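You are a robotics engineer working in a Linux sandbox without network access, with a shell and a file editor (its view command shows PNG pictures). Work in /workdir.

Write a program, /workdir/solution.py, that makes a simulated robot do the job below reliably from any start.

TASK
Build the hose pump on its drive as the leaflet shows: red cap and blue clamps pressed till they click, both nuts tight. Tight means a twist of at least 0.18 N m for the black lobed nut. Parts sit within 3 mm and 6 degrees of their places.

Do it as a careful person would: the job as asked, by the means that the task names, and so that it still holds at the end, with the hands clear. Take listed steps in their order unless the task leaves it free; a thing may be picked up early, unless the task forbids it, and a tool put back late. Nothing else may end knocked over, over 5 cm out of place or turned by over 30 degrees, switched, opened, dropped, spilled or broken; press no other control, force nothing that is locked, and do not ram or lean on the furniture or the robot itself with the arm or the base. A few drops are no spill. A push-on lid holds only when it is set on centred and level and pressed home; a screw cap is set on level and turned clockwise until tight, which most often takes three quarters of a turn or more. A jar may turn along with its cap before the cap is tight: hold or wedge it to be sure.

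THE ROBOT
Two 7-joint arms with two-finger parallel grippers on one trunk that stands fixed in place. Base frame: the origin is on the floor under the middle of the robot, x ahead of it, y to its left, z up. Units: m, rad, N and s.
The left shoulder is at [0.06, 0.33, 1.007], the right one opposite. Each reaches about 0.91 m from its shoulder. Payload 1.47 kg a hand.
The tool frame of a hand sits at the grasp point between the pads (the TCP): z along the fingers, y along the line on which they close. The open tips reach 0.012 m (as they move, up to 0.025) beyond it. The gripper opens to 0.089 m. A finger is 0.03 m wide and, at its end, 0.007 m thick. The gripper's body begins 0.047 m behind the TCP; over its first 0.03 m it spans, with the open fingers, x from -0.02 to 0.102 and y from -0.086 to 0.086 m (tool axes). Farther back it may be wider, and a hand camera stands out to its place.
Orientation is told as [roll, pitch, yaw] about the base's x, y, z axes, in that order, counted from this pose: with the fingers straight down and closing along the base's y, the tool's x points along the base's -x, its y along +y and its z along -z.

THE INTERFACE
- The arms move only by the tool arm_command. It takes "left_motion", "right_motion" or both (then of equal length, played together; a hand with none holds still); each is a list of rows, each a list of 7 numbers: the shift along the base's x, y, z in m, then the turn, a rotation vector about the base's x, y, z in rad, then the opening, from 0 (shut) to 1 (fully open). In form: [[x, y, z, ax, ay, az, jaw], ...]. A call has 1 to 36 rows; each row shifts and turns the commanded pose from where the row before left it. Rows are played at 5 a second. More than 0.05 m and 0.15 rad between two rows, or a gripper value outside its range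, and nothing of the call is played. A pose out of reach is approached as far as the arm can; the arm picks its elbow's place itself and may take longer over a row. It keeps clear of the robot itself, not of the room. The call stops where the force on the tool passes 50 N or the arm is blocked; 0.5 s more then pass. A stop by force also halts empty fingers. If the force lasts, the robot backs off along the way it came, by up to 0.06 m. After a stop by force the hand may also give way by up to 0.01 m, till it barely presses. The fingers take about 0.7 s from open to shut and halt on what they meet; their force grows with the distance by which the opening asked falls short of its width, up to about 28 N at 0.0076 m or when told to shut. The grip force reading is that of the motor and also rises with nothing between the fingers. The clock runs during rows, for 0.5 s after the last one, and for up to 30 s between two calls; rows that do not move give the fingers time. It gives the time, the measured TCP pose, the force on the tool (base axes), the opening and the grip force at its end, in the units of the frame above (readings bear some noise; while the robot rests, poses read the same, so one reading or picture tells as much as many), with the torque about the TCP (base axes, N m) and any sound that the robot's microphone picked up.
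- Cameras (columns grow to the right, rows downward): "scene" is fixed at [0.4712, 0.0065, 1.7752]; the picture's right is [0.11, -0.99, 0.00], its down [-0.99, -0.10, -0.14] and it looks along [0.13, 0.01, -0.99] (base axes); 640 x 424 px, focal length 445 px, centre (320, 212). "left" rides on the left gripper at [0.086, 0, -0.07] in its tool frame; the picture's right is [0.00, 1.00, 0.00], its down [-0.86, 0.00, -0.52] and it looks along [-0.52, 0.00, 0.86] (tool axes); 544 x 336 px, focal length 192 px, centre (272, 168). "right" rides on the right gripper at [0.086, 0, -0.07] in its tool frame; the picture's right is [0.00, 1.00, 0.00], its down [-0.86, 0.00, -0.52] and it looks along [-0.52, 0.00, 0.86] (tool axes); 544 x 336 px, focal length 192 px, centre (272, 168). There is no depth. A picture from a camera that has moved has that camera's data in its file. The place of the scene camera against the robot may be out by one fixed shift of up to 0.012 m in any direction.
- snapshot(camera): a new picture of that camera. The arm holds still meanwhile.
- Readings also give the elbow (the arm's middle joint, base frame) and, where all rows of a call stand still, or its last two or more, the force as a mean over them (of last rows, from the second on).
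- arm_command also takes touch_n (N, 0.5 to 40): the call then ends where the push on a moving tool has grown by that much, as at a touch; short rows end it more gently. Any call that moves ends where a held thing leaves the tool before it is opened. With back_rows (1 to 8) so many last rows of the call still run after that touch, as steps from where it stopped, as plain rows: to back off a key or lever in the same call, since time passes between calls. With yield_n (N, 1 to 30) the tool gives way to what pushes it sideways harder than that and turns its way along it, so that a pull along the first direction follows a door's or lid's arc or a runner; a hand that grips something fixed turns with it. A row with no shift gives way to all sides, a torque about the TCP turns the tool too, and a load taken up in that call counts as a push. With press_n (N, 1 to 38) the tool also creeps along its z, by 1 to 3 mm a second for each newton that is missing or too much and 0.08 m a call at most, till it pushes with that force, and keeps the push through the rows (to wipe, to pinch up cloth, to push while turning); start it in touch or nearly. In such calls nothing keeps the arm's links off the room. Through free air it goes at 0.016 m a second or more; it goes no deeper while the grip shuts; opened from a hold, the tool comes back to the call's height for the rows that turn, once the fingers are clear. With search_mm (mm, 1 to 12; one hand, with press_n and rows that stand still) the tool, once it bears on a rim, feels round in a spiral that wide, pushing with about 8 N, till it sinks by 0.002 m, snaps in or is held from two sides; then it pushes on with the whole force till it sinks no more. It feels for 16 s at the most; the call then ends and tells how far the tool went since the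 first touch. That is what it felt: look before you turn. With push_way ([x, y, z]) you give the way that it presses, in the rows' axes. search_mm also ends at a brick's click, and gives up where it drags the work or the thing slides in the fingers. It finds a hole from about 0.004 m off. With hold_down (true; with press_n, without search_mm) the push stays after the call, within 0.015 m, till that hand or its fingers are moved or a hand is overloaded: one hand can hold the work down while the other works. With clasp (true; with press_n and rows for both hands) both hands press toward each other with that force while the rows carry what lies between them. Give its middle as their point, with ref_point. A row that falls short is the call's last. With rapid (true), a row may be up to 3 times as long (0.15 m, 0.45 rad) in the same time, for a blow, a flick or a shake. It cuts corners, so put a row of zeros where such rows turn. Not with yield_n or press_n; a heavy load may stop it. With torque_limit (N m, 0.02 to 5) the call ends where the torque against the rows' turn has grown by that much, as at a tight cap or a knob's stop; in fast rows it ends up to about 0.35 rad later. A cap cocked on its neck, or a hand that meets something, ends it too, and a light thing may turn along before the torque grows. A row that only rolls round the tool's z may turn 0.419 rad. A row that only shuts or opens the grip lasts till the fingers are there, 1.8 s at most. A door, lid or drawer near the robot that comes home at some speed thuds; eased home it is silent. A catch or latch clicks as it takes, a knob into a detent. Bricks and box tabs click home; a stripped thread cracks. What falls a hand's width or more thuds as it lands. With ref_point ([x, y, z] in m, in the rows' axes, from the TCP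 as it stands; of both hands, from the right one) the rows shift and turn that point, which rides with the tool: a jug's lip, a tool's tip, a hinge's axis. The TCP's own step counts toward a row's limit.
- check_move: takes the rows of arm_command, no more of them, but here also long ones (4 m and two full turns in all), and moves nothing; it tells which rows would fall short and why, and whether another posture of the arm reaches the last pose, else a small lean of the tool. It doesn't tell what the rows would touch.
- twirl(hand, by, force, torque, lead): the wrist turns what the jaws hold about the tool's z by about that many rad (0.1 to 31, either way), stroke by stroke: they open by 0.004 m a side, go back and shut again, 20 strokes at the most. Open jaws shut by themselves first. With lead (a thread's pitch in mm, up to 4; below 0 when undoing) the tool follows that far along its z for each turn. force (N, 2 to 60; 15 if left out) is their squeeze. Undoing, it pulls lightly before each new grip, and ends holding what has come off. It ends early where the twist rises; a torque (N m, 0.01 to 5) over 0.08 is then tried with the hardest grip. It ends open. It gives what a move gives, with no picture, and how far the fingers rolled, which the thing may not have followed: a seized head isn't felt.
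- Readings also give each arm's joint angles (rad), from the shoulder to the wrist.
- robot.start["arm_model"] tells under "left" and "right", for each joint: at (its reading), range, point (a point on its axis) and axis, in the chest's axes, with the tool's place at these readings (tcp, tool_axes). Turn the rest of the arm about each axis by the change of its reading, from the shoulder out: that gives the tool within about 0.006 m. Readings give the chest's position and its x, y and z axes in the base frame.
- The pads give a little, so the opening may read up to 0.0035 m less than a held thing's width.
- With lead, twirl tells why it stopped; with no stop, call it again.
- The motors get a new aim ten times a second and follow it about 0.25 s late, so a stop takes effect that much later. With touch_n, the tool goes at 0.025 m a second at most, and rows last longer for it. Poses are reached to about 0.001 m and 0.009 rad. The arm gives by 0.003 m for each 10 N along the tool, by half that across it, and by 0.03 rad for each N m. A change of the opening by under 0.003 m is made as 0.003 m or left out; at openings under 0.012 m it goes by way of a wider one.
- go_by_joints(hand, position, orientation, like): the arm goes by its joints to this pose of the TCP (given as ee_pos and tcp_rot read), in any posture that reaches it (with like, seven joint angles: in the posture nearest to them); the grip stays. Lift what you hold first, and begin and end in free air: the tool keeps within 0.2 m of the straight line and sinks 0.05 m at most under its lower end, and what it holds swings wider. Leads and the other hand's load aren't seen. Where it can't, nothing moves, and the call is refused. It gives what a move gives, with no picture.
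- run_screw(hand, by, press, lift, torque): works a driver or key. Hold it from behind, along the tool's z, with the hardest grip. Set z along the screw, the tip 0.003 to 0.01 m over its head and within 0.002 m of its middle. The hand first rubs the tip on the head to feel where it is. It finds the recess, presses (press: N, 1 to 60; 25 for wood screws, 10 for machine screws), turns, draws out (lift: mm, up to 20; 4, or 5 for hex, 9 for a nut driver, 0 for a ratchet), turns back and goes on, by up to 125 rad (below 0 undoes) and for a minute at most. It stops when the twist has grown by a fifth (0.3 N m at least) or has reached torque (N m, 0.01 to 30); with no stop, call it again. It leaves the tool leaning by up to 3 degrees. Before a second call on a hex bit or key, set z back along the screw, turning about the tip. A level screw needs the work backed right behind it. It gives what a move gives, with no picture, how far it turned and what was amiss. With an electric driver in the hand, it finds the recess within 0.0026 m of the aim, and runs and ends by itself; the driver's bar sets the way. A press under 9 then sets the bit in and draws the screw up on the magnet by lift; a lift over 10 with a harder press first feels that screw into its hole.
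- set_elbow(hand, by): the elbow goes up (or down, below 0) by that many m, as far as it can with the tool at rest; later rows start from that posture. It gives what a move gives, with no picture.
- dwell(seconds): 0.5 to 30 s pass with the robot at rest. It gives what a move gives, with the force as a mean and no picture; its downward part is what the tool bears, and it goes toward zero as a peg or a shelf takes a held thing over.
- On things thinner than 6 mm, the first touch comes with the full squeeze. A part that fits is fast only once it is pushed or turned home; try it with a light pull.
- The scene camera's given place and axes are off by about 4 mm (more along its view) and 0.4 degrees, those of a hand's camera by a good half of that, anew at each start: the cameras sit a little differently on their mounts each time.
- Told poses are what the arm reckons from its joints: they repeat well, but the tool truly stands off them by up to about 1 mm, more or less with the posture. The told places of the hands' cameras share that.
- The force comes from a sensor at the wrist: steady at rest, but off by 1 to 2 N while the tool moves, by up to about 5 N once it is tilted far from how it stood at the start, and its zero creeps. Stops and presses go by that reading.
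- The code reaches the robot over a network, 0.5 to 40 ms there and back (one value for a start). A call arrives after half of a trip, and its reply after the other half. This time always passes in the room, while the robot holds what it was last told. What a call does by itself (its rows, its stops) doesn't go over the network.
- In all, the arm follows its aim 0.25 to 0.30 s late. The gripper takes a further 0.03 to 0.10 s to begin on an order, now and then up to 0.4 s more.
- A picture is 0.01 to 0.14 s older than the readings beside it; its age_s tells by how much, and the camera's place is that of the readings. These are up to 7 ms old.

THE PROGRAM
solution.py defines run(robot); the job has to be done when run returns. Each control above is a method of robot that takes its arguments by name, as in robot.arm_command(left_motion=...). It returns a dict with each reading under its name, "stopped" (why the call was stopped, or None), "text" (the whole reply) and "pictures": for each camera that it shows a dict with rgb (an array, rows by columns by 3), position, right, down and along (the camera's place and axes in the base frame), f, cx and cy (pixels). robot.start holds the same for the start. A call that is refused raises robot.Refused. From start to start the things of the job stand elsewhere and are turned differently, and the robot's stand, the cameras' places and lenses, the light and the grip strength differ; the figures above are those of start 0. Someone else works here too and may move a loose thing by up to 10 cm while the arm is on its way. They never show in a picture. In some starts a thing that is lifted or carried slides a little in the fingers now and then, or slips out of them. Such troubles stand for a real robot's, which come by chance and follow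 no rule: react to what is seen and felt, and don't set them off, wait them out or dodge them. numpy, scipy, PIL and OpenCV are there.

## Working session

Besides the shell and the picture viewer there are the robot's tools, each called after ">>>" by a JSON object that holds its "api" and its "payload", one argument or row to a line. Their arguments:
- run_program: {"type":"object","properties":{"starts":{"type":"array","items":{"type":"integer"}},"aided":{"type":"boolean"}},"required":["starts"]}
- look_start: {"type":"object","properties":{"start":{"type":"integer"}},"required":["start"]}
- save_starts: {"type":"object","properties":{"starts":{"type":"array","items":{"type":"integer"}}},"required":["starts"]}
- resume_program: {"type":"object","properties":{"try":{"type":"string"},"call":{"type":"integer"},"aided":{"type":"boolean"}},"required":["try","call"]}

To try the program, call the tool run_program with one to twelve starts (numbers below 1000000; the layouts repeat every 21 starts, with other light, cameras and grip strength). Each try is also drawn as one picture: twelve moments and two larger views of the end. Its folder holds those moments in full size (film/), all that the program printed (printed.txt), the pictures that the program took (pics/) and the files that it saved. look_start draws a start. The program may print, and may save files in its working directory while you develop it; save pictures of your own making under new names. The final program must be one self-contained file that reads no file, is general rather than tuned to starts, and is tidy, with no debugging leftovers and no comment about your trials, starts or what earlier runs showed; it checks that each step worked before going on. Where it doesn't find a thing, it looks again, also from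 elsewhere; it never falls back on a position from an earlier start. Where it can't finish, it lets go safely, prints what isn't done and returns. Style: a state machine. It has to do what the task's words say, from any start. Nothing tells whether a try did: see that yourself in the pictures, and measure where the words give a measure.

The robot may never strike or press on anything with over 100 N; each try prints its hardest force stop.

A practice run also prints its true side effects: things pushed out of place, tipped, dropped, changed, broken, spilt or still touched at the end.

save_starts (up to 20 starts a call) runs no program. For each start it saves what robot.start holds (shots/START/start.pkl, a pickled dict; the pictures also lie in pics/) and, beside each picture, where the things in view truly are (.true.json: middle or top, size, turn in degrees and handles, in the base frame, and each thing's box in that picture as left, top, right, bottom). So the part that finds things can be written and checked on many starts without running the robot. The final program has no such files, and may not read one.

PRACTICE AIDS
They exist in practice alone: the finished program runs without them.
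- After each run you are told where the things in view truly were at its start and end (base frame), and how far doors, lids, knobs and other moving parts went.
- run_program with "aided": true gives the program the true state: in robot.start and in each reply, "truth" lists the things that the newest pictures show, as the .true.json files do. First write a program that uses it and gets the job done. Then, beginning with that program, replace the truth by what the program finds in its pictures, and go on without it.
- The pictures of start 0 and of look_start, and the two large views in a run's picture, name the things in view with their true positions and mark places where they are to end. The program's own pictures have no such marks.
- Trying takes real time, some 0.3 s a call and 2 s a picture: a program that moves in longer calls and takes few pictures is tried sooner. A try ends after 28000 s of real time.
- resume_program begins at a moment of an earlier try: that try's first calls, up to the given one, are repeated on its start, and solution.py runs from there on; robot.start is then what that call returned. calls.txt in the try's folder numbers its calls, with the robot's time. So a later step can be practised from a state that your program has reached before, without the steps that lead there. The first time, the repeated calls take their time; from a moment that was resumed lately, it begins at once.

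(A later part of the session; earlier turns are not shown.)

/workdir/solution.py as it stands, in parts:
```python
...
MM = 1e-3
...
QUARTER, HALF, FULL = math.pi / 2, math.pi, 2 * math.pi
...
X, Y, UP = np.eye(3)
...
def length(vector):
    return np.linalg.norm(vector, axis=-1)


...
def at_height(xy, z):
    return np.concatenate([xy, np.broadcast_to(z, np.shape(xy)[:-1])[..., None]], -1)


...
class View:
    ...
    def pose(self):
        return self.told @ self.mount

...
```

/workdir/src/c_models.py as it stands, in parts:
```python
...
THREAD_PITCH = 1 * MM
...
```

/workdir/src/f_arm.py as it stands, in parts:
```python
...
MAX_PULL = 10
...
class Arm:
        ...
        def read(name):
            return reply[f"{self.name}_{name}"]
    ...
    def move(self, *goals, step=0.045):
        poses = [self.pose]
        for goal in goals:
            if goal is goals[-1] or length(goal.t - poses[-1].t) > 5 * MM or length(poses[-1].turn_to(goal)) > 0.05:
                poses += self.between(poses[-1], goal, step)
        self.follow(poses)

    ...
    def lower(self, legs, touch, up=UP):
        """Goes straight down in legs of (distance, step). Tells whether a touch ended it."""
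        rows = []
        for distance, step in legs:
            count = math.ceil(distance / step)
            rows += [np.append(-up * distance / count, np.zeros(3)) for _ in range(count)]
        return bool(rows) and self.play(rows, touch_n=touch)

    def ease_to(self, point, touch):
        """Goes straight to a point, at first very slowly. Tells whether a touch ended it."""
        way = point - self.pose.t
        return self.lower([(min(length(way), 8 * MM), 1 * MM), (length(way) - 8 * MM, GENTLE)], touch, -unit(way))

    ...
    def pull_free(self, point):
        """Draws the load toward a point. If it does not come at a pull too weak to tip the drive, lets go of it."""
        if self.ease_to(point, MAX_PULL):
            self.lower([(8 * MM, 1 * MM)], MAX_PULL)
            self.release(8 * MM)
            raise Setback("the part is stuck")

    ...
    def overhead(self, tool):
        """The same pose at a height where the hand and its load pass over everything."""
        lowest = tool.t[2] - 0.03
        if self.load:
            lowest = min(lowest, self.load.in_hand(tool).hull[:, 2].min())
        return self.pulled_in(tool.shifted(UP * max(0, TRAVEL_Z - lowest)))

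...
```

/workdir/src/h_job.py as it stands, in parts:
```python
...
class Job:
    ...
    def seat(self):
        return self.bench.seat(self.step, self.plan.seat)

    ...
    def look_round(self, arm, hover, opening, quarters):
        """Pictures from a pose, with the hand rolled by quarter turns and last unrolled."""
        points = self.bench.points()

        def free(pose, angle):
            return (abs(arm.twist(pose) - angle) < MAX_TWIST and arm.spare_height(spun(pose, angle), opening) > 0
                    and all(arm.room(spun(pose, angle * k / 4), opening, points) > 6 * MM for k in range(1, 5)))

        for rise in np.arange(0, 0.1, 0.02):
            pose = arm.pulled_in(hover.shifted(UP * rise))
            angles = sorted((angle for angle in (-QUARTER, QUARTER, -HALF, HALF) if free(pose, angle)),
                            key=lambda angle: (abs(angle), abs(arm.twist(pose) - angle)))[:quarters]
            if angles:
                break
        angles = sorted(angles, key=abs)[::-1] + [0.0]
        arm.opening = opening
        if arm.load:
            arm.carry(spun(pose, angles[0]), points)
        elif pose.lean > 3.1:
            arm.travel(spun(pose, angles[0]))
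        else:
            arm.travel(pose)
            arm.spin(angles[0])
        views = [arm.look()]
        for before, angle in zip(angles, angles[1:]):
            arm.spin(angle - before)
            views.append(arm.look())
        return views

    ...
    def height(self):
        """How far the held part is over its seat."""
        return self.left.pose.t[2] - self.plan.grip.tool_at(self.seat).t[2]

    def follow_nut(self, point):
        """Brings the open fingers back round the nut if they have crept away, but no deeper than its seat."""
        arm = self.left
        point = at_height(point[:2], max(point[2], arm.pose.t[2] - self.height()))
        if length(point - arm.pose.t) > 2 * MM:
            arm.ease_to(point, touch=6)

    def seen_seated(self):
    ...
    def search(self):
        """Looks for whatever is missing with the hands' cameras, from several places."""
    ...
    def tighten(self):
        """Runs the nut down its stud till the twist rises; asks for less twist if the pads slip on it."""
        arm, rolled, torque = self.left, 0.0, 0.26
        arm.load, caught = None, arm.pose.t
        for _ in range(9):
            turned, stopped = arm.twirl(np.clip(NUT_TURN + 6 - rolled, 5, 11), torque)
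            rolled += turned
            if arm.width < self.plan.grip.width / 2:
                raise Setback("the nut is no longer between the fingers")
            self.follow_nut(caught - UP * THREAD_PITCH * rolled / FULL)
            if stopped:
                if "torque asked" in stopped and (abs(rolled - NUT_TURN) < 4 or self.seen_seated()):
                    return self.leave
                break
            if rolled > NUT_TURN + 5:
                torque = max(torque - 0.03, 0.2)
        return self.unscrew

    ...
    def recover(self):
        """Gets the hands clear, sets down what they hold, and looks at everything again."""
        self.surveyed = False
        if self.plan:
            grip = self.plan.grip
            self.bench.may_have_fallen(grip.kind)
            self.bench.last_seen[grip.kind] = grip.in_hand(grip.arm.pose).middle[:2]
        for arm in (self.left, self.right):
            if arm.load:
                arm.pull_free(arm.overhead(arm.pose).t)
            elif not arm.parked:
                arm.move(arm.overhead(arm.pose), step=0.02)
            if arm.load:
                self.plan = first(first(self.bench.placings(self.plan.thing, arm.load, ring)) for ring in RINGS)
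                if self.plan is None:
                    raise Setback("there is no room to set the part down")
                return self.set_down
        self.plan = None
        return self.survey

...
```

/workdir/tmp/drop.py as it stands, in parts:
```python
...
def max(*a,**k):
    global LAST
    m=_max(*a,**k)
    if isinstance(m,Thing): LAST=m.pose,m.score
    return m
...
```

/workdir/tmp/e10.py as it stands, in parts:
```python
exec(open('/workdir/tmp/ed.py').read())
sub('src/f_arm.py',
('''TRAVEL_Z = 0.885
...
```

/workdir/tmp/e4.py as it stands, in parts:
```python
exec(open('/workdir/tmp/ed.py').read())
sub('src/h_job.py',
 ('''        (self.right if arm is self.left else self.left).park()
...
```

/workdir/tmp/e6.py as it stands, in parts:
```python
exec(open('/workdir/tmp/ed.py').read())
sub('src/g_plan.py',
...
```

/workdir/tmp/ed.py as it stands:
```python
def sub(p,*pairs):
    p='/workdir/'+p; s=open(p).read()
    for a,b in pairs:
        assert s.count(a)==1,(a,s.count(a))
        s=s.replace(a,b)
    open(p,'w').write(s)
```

```bash
cd /workdir && python - <<'EOF'
import glob,re,numpy as np
for key in ("'search_mm'","'press_n': 1,","'touch_n': 8"):
    F=[float(re.search(r'F=\[\s*\S+\s+\S+\s+([-\d.]+)',l).group(1)) for f in glob.glob('/workdir/runs/0[2-5]*/log.txt') for l in open(f) if key in l and 'F=[' in l]
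    print(key,len(F),np.percentile(F,[0,10,50,90,100]).round(1))
exec(open('tmp/ed.py').read())
sub('src/f_arm.py',
('''        """Draws the load toward a point. If it does not come at a pull too weak to tip the drive, lets go of it."""
        if self.ease_to(point, MAX_PULL):
            self.lower([(8 * MM, 1 * MM)], MAX_PULL)
''','''        """Draws the hand to a point. Lets go of what does not come at two pulls, each too weak to tip the drive."""
        if all(self.ease_to(point, MAX_PULL) for _ in range(2)):
'''))
sub('src/h_job.py',
('''    def follow_nut(self, point):
        """Brings the open fingers back round the nut if they have crept away, but no deeper than its seat."""
        arm = self.left
        point = at_height(point[:2], max(point[2], arm.pose.t[2] - self.height()))
        if length(point - arm.pose.t) > 2 * MM:
            arm.ease_to(point, touch=6)
''','''    def follow_nut(self, z):
        """Brings the open fingers back to the nut's height if they have crept off it, but no deeper than its seat."""
        excess = min(self.left.pose.t[2] - z, self.height())
        if abs(excess) > 2 * MM:
            self.left.ease_to(self.left.pose.t - UP * excess, touch=6)
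'''),
("arm.load, caught = None, arm.pose.t\n","arm.load, caught_at = None, arm.pose.t[2]\n"),
("self.follow_nut(caught - UP * THREAD_PITCH * rolled / FULL)","self.follow_nut(caught_at - THREAD_PITCH * rolled / FULL)"),
('''            if arm.load:
                arm.pull_free(arm.overhead(arm.pose).t)
            elif not arm.parked:
                arm.move(arm.overhead(arm.pose), step=0.02)
''','''            if not arm.parked:
                arm.pull_free(arm.overhead(arm.pose).t)
'''))
EOF
python tmp/build.py --final && python tmp/tidy.py; diff tmp/final_057.py solution.py; cp solution.py tmp/final_066.py
```

```text
'search_mm' 213 [-1.5  0.   1.   4.4 11.4]
'press_n': 1, 106 [1.8 2.4 3.2 4.4 5.2]
'touch_n': 8 46 [-0.8  0.1  0.7  1.6  7.9]
2062 lines
285a286
> THREAD_PITCH = 1 * MM
796a798,801
> class Collision(Setback):
>     """An arm was stopped by something in its way."""
> 
> 
803a809
> MAX_PULL = 10
954,955c960,964
<             if reply["stopped"] or "out of reach" in reply["text"]:
<                 raise Setback(f"the {self.name} arm was stopped: {reply['stopped'] or 'out of reach'}")
---
>             if reply["stopped"]:
>                 trouble = Setback if "left the tool" in reply["stopped"] else Collision
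>                 raise trouble(f"the {self.name} arm was {reply['stopped']}")
>             if "out of reach" in reply["text"]:
>                 raise Setback(f"a pose is out of the {self.name} arm's reach")
988a998,1002
>     def ease_to(self, point, touch):
>         """Goes straight to a point, at first very slowly. Tells whether a touch ended it."""
>         way = point - self.pose.t
>         return self.lower([(min(length(way), 8 * MM), 1 * MM), (length(way) - 8 * MM, GENTLE)], touch, -unit(way))
> 
997a1012,1017
>     def pull_free(self, point):
>         """Draws the hand to a point. Lets go of what does not come at two pulls, each too weak to tip the drive."""
>         if all(self.ease_to(point, MAX_PULL) for _ in range(2)):
>             self.release(8 * MM)
>             raise Setback("the part is stuck")
> 
1059,1060c1079,1080
<         reply = self.note(self.robot.twirl(hand=self.name, by=float(np.clip(by, -31, 31)), force=15, torque=torque,
<                                            lead=math.copysign(1.0, by)))
---
>         reply = self.note(self.robot.twirl(hand=self.name, by=float(by), force=15, torque=torque,
>                                            lead=math.copysign(THREAD_PITCH / MM, by)))
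1259a1280,1282
>     def on_its_stud(self, thing, step):
>         return thing.kind is NUT and thing.raised and length((thing.middle - self.seat(step).t)[:2]) < 4 * MM
> 
1485c1508,1509
<         return first(chain((first(self.moves(thing, thing.on_its_back)) or self.freeing(thing) for thing in astray),
---
>         return first(chain((self.building(thing, step) for thing in things if self.on_its_stud(thing, step)),
>                            (first(self.moves(thing, thing.on_its_back)) or self.freeing(thing) for thing in astray),
1565c1589
<                 self.tries += 1
---
>                 self.tries += MAX_TRIES // 3 if isinstance(setback, Collision) else 1
1669a1694,1699
>     def follow_nut(self, z):
>         """Brings the open fingers back to the nut's height if they have crept off it, but no deeper than its seat."""
>         excess = min(self.left.pose.t[2] - z, self.height())
>         if abs(excess) > 2 * MM:
>             self.left.ease_to(self.left.pose.t - UP * excess, touch=6)
> 
1819a1850,1854
>         if self.plan.seat is not None and self.bench.on_its_stud(thing, self.step) and arm.held_fast():
>             return self.tighten
>         if thing.raised or thing.askew:
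>             clear = max(arm.height_over(arm.pose, self.bench.points()), arm.pose.t[2])
>             arm.pull_free(at_height(arm.pose.t[:2], clear))
1903c1938
<         self.left.move(self.left.pose.shifted(UP * (self.step.entry + 0.015 - self.height())), step=GENTLE)
---
>         self.left.pull_free(self.left.pose.t + UP * (self.step.entry + 0.015 - self.height()))
1937,1939c1972,1974
<         arm.load = None
<         for _ in range(7):
<             turned, stopped = arm.twirl(max(NUT_TURN + 6 - rolled, 5), torque)
---
>         arm.load, caught_at = None, arm.pose.t[2]
>         for _ in range(9):
>             turned, stopped = arm.twirl(np.clip(NUT_TURN + 6 - rolled, 5, 11), torque)
1942a1978
>             self.follow_nut(caught_at - THREAD_PITCH * rolled / FULL)
1996c2032
<                 arm.move(arm.overhead(arm.pose), step=0.02)
---
>                 arm.pull_free(arm.overhead(arm.pose).t)
2005a2042
>         """Sets down what a hand holds, if need be on whatever is under it, and gets the hands clear."""
2009,2010c2046,2051
<         with suppress(Setback, self.robot.Refused):
<             self.finish()
---
>         for arm in (self.left, self.right):
>             with suppress(Setback, self.robot.Refused):
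>                 if arm.load:
>                     arm.lower([(arm.pose.t[2] - BENCH_Z, GENTLE)], touch=3)
>                     arm.release(GAP_TO_TAKE)
>                 arm.park()
```

```bash
cd /workdir && cat tmp/x7.py | head -30; echo ----; cat tmp/x6.py | head -30; grep -c "" tmp/x6.py tmp/x7.py; python - <<'EOF'
import glob,re
for f in sorted(glob.glob('/workdir/runs/0[3-5]*/log.txt')):
    hits=[m.group(1)+m.group(2) for l in open(f) for m in [re.search(r'approach (\w+) \(\S+ \S+ (7[7-9]\d|8\d\d)\.',l)] if m]
    if hits: print(f.split('/')[-2],hits[:5],end='; ')
EOF
```

```text
TK={'pump drive':DRIVE,'cream pump track':TRACK,'black pump rotor':ROTOR,'orange roller':ROLLER,'silver rotor plate':PLATE,'clear pump cover':COVER,'red rotor cap':CAP,'blue tube clamp':CLAMP,'black lobed nut':NUT}
def true_of(rob,thing):
    c=[t for t in (rob.truth or []) if TK.get(t['name']) is thing.kind]
    h=thing.hull; m=(h.min(0)+h.max(0))/2
    if not c: return None,None
    t=min(c,key=lambda t:length(np.array(t['centre'])-m)); return np.array(t['centre'])-m,t
def tstr(rob,thing,R=np.eye(3)):
    d,t=true_of(rob,thing)
    return '' if d is None else f"TRUE{np.round(d@R*1000,1)} tilt {t['tilt']}"
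_ld=Job.locate_drive
def ld(self,views):
    b=self.bench; p=b.drive.pose; _ld(self,views); d=b.drive
    if length(p.t-d.pose.t)>1*MM or d.score<0.6: print('      drive',show(d.pose),f'{d.score:.2f} moved',delta(p,d.pose),tstr(self.robot,d))
Job.locate_drive=ld
_rf=Job.refine
def rf(self,arm,views,thing):
    c=arm.calibrated; p=thing.pose; r=_rf(self,arm,views,thing)
    if thing.kind is not DRIVE: print('      refine',show(thing.pose),f'{thing.score:.2f}',tstr(self.robot,thing))
    if arm.calibrated and not c: print('      mount',delta(Pose(),arm.mount))
    return r
Job.refine=rf
_ch=Job.check_hold
def ch(self,view):
    g=self.plan.grip; h=g.held; c=g.kind.middle
    before=tstr(self.robot,g.in_hand(g.arm.pose),g.arm.pose.R)
    _ch(self,view); m=length(g.held(g.kind.hull)-h(g.kind.hull)).max()
    print('      hold','SLID' if m>2*MM else '',(g.held(c)-h(c))*1000,h.turn_to(g.held)/DEG,before)
Job.check_hold=ch
_ss=Job.seen_seated; _max=max
def max(*a,**k):
----
TK={'pump drive':DRIVE,'cream pump track':TRACK,'black pump rotor':ROTOR,'orange roller':ROLLER,'silver rotor plate':PLATE,'clear pump cover':COVER,'red rotor cap':CAP,'blue tube clamp':CLAMP,'black lobed nut':NUT}
def true_of(rob,thing):
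    c=[t for t in (rob.truth or []) if TK.get(t['name']) is thing.kind]
    h=thing.hull; m=(h.min(0)+h.max(0))/2
    if not c: return None,None
    t=min(c,key=lambda t:length(np.array(t['centre'])-m)); return np.array(t['centre'])-m,t
def tstr(rob,thing,R=np.eye(3)):
    d,t=true_of(rob,thing)
    return '' if d is None else f"TRUE{np.round(d@R*1000,1)} tilt {t['tilt']}"
_ld=Job.locate_drive
def ld(self,views):
    b=self.bench; p=b.drive.pose; _ld(self,views); d=b.drive
    if length(p.t-d.pose.t)>1*MM or d.score<0.6: print('      drive',show(d.pose),f'{d.score:.2f} moved',delta(p,d.pose),tstr(self.robot,d))
Job.locate_drive=ld
_rf=Job.refine
def rf(self,arm,views,thing):
    c=arm.calibrated; p=thing.pose; r=_rf(self,arm,views,thing)
    if thing.kind is not DRIVE: print('      refine',show(thing.pose),f'{thing.score:.2f}',tstr(self.robot,thing))
    if arm.calibrated and not c: print('      mount',delta(Pose(),arm.mount))
    return r
Job.refine=rf
_ch=Job.check_hold
def ch(self,view):
    g=self.plan.grip; h=g.held; c=g.kind.middle
    before=tstr(self.robot,g.in_hand(g.arm.pose),g.arm.pose.R)
    _ch(self,view); m=length(g.held(g.kind.hull)-h(g.kind.hull)).max()
    print('      hold','SLID' if m>2*MM else '',(g.held(c)-h(c))*1000,h.turn_to(g.held)/DEG,before)
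Job.check_hold=ch
_ss=Job.seen_seated; _max=max
def max(*a,**k):
tmp/x6.py:130
tmp/x7.py:134
041_start224 ['roller805', 'roller805', 'track798']; 041_start225 ['roller805', 'clamp814', 'track798']; 041_start227 ['roller805', 'cap847']; 041_start229 ['roller805', 'roller805']; 041_start231 ['clamp814', 'clamp814', 'track798']; 041_start232 ['plate826', 'clamp814']; 041_start238 ['roller805', 'plate826', 'track798']; 041_start239 ['roller805', 'cover834']; 042_start216 ['rotor797']; 042_start218 ['plate826']; 042_start220 ['rotor798', 'plate834']; 042_start221 ['cover835']; 042_start223 ['rotor798']; 042_start224 ['rotor799']; 046_start248 ['rotor771']; 047_start201 ['rotor804', 'track773', 'cover835']; 047_start203 ['plate825']; 047_start205 ['plate827', 'track803']; 047_start207 ['rotor799', 'track800']; 047_start208 ['rotor828']; 047_start209 ['cover835']; 047_start210 ['rotor806', 'plate804']; 047_start211 ['rotor799']; 047_start212 ['rotor829', 'plate799']; 050_start204 ['rotor775']; 053_start213 ['roller805', 'nut847']; 053_start216 ['roller808']; 053_start219 ['roller798']; 053_start221 ['roller798']; 053_start222 ['cap845']; 053_start223 ['roller805']; 053_start224 ['roller798', 'roller798']; 
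```

```bash
cd /workdir && diff tmp/x1.py tmp/x6.py | cut -c1-220 | head -50; python tmp/build.py --extra tmp/x6.py
```

```text
107a108,130
> 
> # practice only: lets go of the large parts on the way, to exercise the recovery
> import random
> DROPS={}
> def drop_plan(job):
>     if not DROPS:
>         rng=random.Random(11+int(job.robot.start['left_ee_pos'][0]*1e4)+int(job.robot.start['right_ee_pos'][1]*1e4))
>         for i in (0,5,9,10): DROPS[i]=rng.randrange(35,100)
>         DROPS[-1]=None; print('DROPS',DROPS)
>     return job.step and DROPS.get(STEPS.index(job.step))
> def let_go(job,how):
>     arm=job.plan.grip.arm; kind=job.plan.thing.kind; DROPS[STEPS.index(job.step)]=None
>     arm.release(8*MM); job.robot.dwell(seconds=2); arm.look()
>     fell=[(np.round(job.bench.drive.pose.inverse()(t['centre'])*1000),t['tilt']) for t in job.robot.truth or [] if TK.get(t['name']) is kind]
>     print('      fell',kind.name,how,fell)
>     raise Setback(f'let go {kind.name} {fell and fell[0][1]}')
> _fo=Arm.follow
> def fo(self,poses):
>     job=self.robot.job; how=self.load and len(poses)>9 and job.dev_state=='align' and drop_plan(job)
>     if how:
>         _fo(self,poses[:max(2,len(poses)*how//100)]); let_go(job,how)
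>     _fo(self,poses)
> Arm.follow=fo
2285 lines
```

>>> {"api": "run_program", "payload": {
  "starts": [201,205,207,210]
}}

```text
start 201: the program ran to its end; ended at 2295 s after 925 calls; force stops 0; side effects: none; picture: runs/066_start201/film.png
truly, at the start (base frame, m): pump drive middle [0.726, 0.131, 0.796], turned 152.0 degrees; cream pump track middle [0.654, 0.464, 0.758], turned -72.0 degrees; black pump rotor middle [0.496, 0.391, 0.756], turned -39.0 degrees; orange roller middle [0.613, 0.262, 0.75], turned -179.0 degrees; orange roller middle [0.545, 0.268, 0.75], turned -21.0 degrees; orange roller middle [0.677, 0.275, 0.75], turned 98.0 degrees; orange roller middle [0.496, 0.283, 0.75], turned 66.0 degrees; silver rotor plate middle [0.497, 0.513, 0.749], turned 86.0 degrees; clear pump cover middle [0.801, -0.121, 0.754], turned -47.0 degrees; blue tube clamp middle [0.538, 0.153, 0.746], turned -50.0 degrees; black lobed nut middle [0.469, 0.133, 0.748], turned 103.0 degrees; blue tube clamp middle [0.589, 0.103, 0.746], turned 1.0 degrees; black lobed nut middle [0.598, -0.27, 0.748], turned 137.0 degrees; red rotor cap middle [0.475, -0.037, 0.747], turned 154.0 degrees
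truly, at the end (base frame, m): pump drive middle [0.544, 0.202, 0.796], turned 139.0 degrees; cream pump track middle [0.537, 0.193, 0.816], turned -41.0 degrees; black pump rotor middle [0.542, 0.199, 0.816], turned -130.0 degrees; clear pump cover middle [0.537, 0.193, 0.848], turned 140.0 degrees; blue tube clamp middle [0.556, 0.261, 0.815], turned 140.0 degrees; black lobed nut middle [0.494, 0.24, 0.848], turned -91.0 degrees; blue tube clamp middle [0.601, 0.222, 0.815], turned -41.0 degrees; black lobed nut middle [0.59, 0.158, 0.848], turned -155.0 degrees
no way is found to fetch the track. / the track did not go into its seat. / the part slipped out of the fingers.
calls 925 sim 2294.8 real 2706

start 205: the program ran to its end; ended at 1755 s after 690 calls; force stops 0; side effects: none; picture: runs/066_start205/film.png
truly, at the start (base frame, m): pump drive middle [0.714, 0.028, 0.796], turned -5.0 degrees; cream pump track middle [0.701, 0.22, 0.758], turned 157.0 degrees; black pump rotor middle [0.477, 0.265, 0.756], turned -120.0 degrees; orange roller middle [0.577, 0.191, 0.75], turned 120.0 degrees; orange roller middle [0.57, 0.128, 0.75], turned -10.0 degrees; orange roller middle [0.541, 0.011, 0.75], turned 52.0 degrees; orange roller middle [0.591, -0.346, 0.75], turned 89.0 degrees; silver rotor plate middle [0.534, 0.42, 0.749], turned -135.0 degrees; clear pump cover middle [0.79, -0.129, 0.754], turned 161.0 degrees; blue tube clamp middle [0.637, -0.244, 0.746], turned -88.0 degrees; black lobed nut middle [0.485, 0.073, 0.748], turned 51.0 degrees; blue tube clamp middle [0.673, -0.349, 0.746], turned 62.0 degrees; black lobed nut middle [0.727, -0.246, 0.748], turned -68.0 degrees; red rotor cap middle [0.491,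 -0.305, 0.747], turned -27.0 degrees
truly, at the end (base frame, m): pump drive middle [0.617, 0.042, 0.796], turned -2.0 degrees; cream pump track middle [0.618, 0.053, 0.816], turned -2.0 degrees; black pump rotor middle [0.617, 0.046, 0.816], turned 177.0 degrees; orange roller middle [0.636, 0.025, 0.815], turned 35.0 degrees; silver rotor plate middle [0.617, 0.046, 0.834], turned -93.0 degrees; clear pump cover middle [0.617, 0.053, 0.848], turned -2.0 degrees; blue tube clamp middle [0.645, -0.011, 0.815], turned 178.0 degrees; black lobed nut middle [0.68, 0.044, 0.848], turned 121.0 degrees; blue tube clamp middle [0.585, -0.009, 0.815], turned -2.0 degrees; black lobed nut middle [0.554, 0.049, 0.848], turned -93.0 degrees

calls 690 sim 1754.9 real 1914

start 207: the program ran to its end; ended at 1640 s after 661 calls; force stops 0; side effects: none; picture: runs/066_start207/film.png
truly, at the start (base frame, m): pump drive middle [0.663, 0.098, 0.796], turned 176.0 degrees; cream pump track middle [0.74, 0.381, 0.758], turned 145.0 degrees; black pump rotor middle [0.566, 0.235, 0.756], turned -122.0 degrees; orange roller middle [0.699, -0.227, 0.75], turned 158.0 degrees; orange roller middle [0.618, -0.035, 0.75], turned 113.0 degrees; orange roller middle [0.583, -0.119, 0.75], turned -138.0 degrees; orange roller middle [0.577, -0.196, 0.75], turned 135.0 degrees; silver rotor plate middle [0.572, 0.392, 0.749], turned 39.0 degrees; clear pump cover middle [0.802, -0.084, 0.754], turned -75.0 degrees; blue tube clamp middle [0.526, 0.022, 0.746], turned 107.0 degrees; black lobed nut middle [0.529, -0.094, 0.748], turned -151.0 degrees; blue tube clamp middle [0.636, -0.156, 0.746], turned 104.0 degrees; black lobed nut middle [0.669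, -0.339, 0.748], turned -29.0 degrees; red rotor cap middle [0.818, 0.079, 0.747], turned -19.0 degrees
truly, at the end (base frame, m): pump drive middle [0.634, 0.119, 0.796], turned 175.0 degrees; cream pump track middle [0.633, 0.108, 0.816], turned 175.0 degrees; black pump rotor middle [0.634, 0.115, 0.816], turned 174.0 degrees; clear pump cover middle [0.633, 0.108, 0.848], turned 175.0 degrees; blue tube clamp middle [0.608, 0.174, 0.815], turned 175.0 degrees; black lobed nut middle [0.571, 0.121, 0.848], turned 148.0 degrees; blue tube clamp middle [0.668, 0.168, 0.815], turned 175.0 degrees; black lobed nut middle [0.696, 0.11, 0.848], turned 74.0 degrees

calls 661 sim 1639.7 real 1942

start 210: the program ran to its end; ended at 551 s after 225 calls; force stops 0; side effects: wp rotor on the floor; picture: runs/066_start210/film.png
truly, at the start (base frame, m): pump drive middle [0.697, 0.117, 0.796], turned -92.0 degrees; cream pump track middle [0.718, 0.319, 0.758], turned 80.0 degrees; black pump rotor middle [0.557, 0.184, 0.756], turned -24.0 degrees; orange roller middle [0.712, -0.026, 0.75], turned -21.0 degrees; orange roller middle [0.575, -0.103, 0.75], turned 171.0 degrees; orange roller middle [0.553, -0.339, 0.75], turned 89.0 degrees; orange roller middle [0.539, -0.017, 0.75], turned 14.0 degrees; silver rotor plate middle [0.566, 0.321, 0.749], turned -64.0 degrees; clear pump cover middle [0.822, -0.11, 0.754], turned 78.0 degrees; blue tube clamp middle [0.696, -0.239, 0.746], turned 123.0 degrees; black lobed nut middle [0.546, -0.198, 0.748], turned -66.0 degrees; blue tube clamp middle [0.564, 0.041, 0.746], turned 18.0 degrees; black lobed nut middle [0.569, 0.102, 0.748], turned 102.0 degrees; red rotor cap middle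 [0.621, -0.004, 0.747], turned -52.0 degrees
truly, at the end (base frame, m): pump drive middle [0.676, 0.129, 0.796], turned -92.0 degrees; cream pump track middle [0.718, 0.319, 0.758], turned 80.0 degrees; black pump rotor middle [0.826, -0.02, 0.028], turned -120.0 degrees; orange roller middle [0.712, -0.026, 0.75], turned -21.0 degrees; orange roller middle [0.575, -0.103, 0.75], turned 171.0 degrees; orange roller middle [0.553, -0.339, 0.75], turned 89.0 degrees; orange roller middle [0.539, -0.017, 0.75], turned 14.0 degrees; silver rotor plate middle [0.566, 0.321, 0.749], turned -64.0 degrees; clear pump cover middle [0.822, -0.11, 0.754], turned 78.0 degrees; blue tube clamp middle [0.696, -0.239, 0.746], turned 123.0 degrees; black lobed nut middle [0.546, -0.198, 0.748], turned -66.0 degrees; blue tube clamp middle [0.564, 0.041, 0.746], turned 18.0 degrees; black lobed nut middle [0.569, 0.102, 0.748], turned 102.0 degrees; red rotor cap middle [0.621, -0.004, 0.747], turned -52.0 degrees
the part slipped out of the fingers. / no way is found to fetch the rotor. / no way is found to fetch the rotor. / no way is found to fetch the rotor. /  rotor, roller, roller, roller, roller, plate, cap,
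calls 225 sim 550.5 real 437
```

```bash
cd /workdir && cp tmp/final_066.py solution.py; for f in runs/066_*/log.txt; do echo $f; grep -E "approach \w+ \(\S+ \S+ (7[5-9]|8)[0-9]+\.|'touch_n': 10|^Setback|Not done" $f | cut -c1-110 | grep -v "clamp (.* 756" | head -24; done
```

```text
runs/066_start201/log.txt
Setback: let go rotor [].
   [101] 204s l 12 {'touch_n': 10} p=[626.9 179.2 914.8] F=[-0.1 -0.1  0.4] Tz=-0.01 w=72.0 
#34 call 122 t=264 approach rotor (634.5 178.8 804.2 y-13.6) left tilt 0 twist 2 -> (530.1 380.0 740.0 y-0.0)
   [132] 282s l 23 {'touch_n': 10} p=[632.  172.8 904.9] F=[ 0.9  0.3 -0.5] Tz=0.02 w=17.9 
Setback: let go plate [].
   [267] 522s l 35 {'touch_n': 10} p=[568.9 340.1 915.2] F=[0.4 0.2 1. ] Tz=-0.01 w=29.9 
Setback: let go track [].
   [446] 870s l 2 {'touch_n': 10} p=[696.5 195.4 914.7] F=[ 0.4  0.4 -0.5] Tz=-0.02 w=19.5 
Setback: no way is found to fetch the track.
#145 call 566 t=1180 approach track (801.3 102.7 804.8 y81.0) right tilt 52 twist 132 -> (595.1 -45.7 740.0 y-
#153 call 610 t=1305 approach track (803.4 102.6 795.0 y75.1) right tilt 60 twist 136 -> (603.7 -46.5 740.0 y3
   [622] 1327s r 12 {'touch_n': 10} p=[742.4  53.1 838.2] F=[ 1.1  0.3 -3. ] Tz=-0.01 w=12.0 
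   [653] 1390s l 16 {'touch_n': 10} p=[601.9 189.9 910. ] F=[ 0.   0.9 -3. ] Tz=0.00 w=12.0 
Setback: the track did not go into its seat.
   [654] 1393s l 12 {'touch_n': 10} p=[602.  190.3 929.8] F=[-0.2  0.3 -3. ] Tz=0.00 w=12.0 
Setback: the part slipped out of the fingers.
   [700] 1498s l 32 {'touch_n': 10} p=[579.3 -74.5 914.5] F=[ 0.   0.7 -1.2] Tz=-0.02 w=8.1 
Setback: let go cover [].
   [774] 1674s l 11 {'touch_n': 10} p=[541.3 198.  915.1] F=[-0.5  0.  -1.4] Tz=-0.01 w=42.4 
#201 call 809 t=1770 approach cover (544.2 198.0 835.4 y49.5) left tilt 0 twist -10 -> (667.4 378.1 740.0 y75.
   [820] 1794s l 15 {'touch_n': 10} p=[544.3 198.3 902.3] F=[-0.2  0.3 -1.6] Tz=-0.01 w=34.3 
runs/066_start205/log.txt
Setback: let go rotor [].
   [97] 195s l 34 {'touch_n': 10} p=[513.4 206.6 914.4] F=[-0.1  0.1  0.1] Tz=-0.02 w=25.9 
Setback: let go plate [].
   [265] 522s l 12 {'touch_n': 10} p=[617.9  46.8 914.9] F=[-0.3  0.3  0.2] Tz=-0.02 w=30.0 
#85 call 280 t=553 approach plate (616.9 45.2 827.2 y87.9) right tilt 0 twist 9 -> (560.0 -129.9 740.0 y75.0)
   [291] 592s r 16 {'touch_n': 10} p=[617.   45.5 896.6] F=[-0.6  0.2 -0.8] Tz=0.00 w=21.6 
Setback: let go track [].
   [490] 987s l 2 {'touch_n': 10} p=[667.7 135.2 915.3] F=[ 0.   0.3 -0.3] Tz=0.01 w=19.7 
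#142 call 505 t=1017 approach track (688.5 61.6 802.4 y89.8) left tilt 45 twist 18 -> (713.7 243.5 740.0 y30.0
   [515] 1065s l 28 {'touch_n': 10} p=[737.2 111.  912. ] F=[ 0.4  0.1 -1.8] Tz=0.00 w=12.0 
Setback: let go cover [].
   [576] 1192s l 16 {'touch_n': 10} p=[ 554.7 -100.3  914.6] F=[ 0.  -0.1  0.3] Tz=0.00 w=42.5 
runs/066_start207/log.txt
Setback: let go rotor [].
   [50] 102s l 11 {'touch_n': 10} p=[633.1 118.7 915.6] F=[-0.3  0.   0.2] Tz=0.00 w=25.9 
#25 call 64 t=132 approach rotor (633.8 115.1 799.5 y-9.1) right tilt 20 twist -2 -> (540.1 270.0 740.0 y15.0)
   [77] 179s r 27 {'touch_n': 10} p=[633.3 115.4 913.6] F=[-0.1  0.4 -0.9] Tz=-0.02 w=64.0 
Setback: let go plate [].
   [250] 501s l 36 {'touch_n': 10} p=[583.5 340.6 911.4] F=[ 0.2  0.3 -0.4] Tz=0.01 w=30.1 
   [251] 501s l 1 {'touch_n': 10} p=[583.6 340.4 915.9] F=[ 0.2  0.6 -0.6] Tz=0.00 w=30.1 
Setback: let go track [].
   [482] 950s l 2 {'touch_n': 10} p=[639.  263.9 914.6] F=[ 0.2 -0.2 -1.2] Tz=0.01 w=20.5 
Setback: let go cover [].
   [550] 1113s l 10 {'touch_n': 10} p=[630.   86.6 915.7] F=[ 0.8  0.1 -1.1] Tz=0.01 w=43.2 
runs/066_start210/log.txt
Setback: the part slipped out of the fingers.
   [34] 75s l 22 {'touch_n': 10} p=[564.3 180.6 915.2] F=[-0.2  0.1 -0.2] Tz=0.00 w=7.9 
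Setback: let go rotor [].
   [61] 143s l 11 {'touch_n': 10} p=[615.1 160.5 915.3] F=[-0.2  0.  -0.2] Tz=0.02 w=26.1 
#31 call 76 t=174 approach rotor (519.9 149.4 772.1 y-134.2) right tilt 52 twist -55 -> (514.5 179.8 808.0 y10
   [92] 225s r 13 {'touch_n': 10} p=[519.6 148.1 801. ] F=[ 0.2  0.5 -0.5] Tz=-0.04 w=71.6 
Setback: no way is found to fetch the rotor.
Setback: no way is found to fetch the rotor.
Setback: no way is found to fetch the rotor.
Not done: rotor, roller, roller, roller, roller, plate, cap, clamp, clamp, track, cover, nut, nut
```

```bash
cd /workdir && python tmp/build.py --final && cmp solution.py tmp/final_066.py && echo final_in_place
```

```text
2062 lines
final_in_place
```

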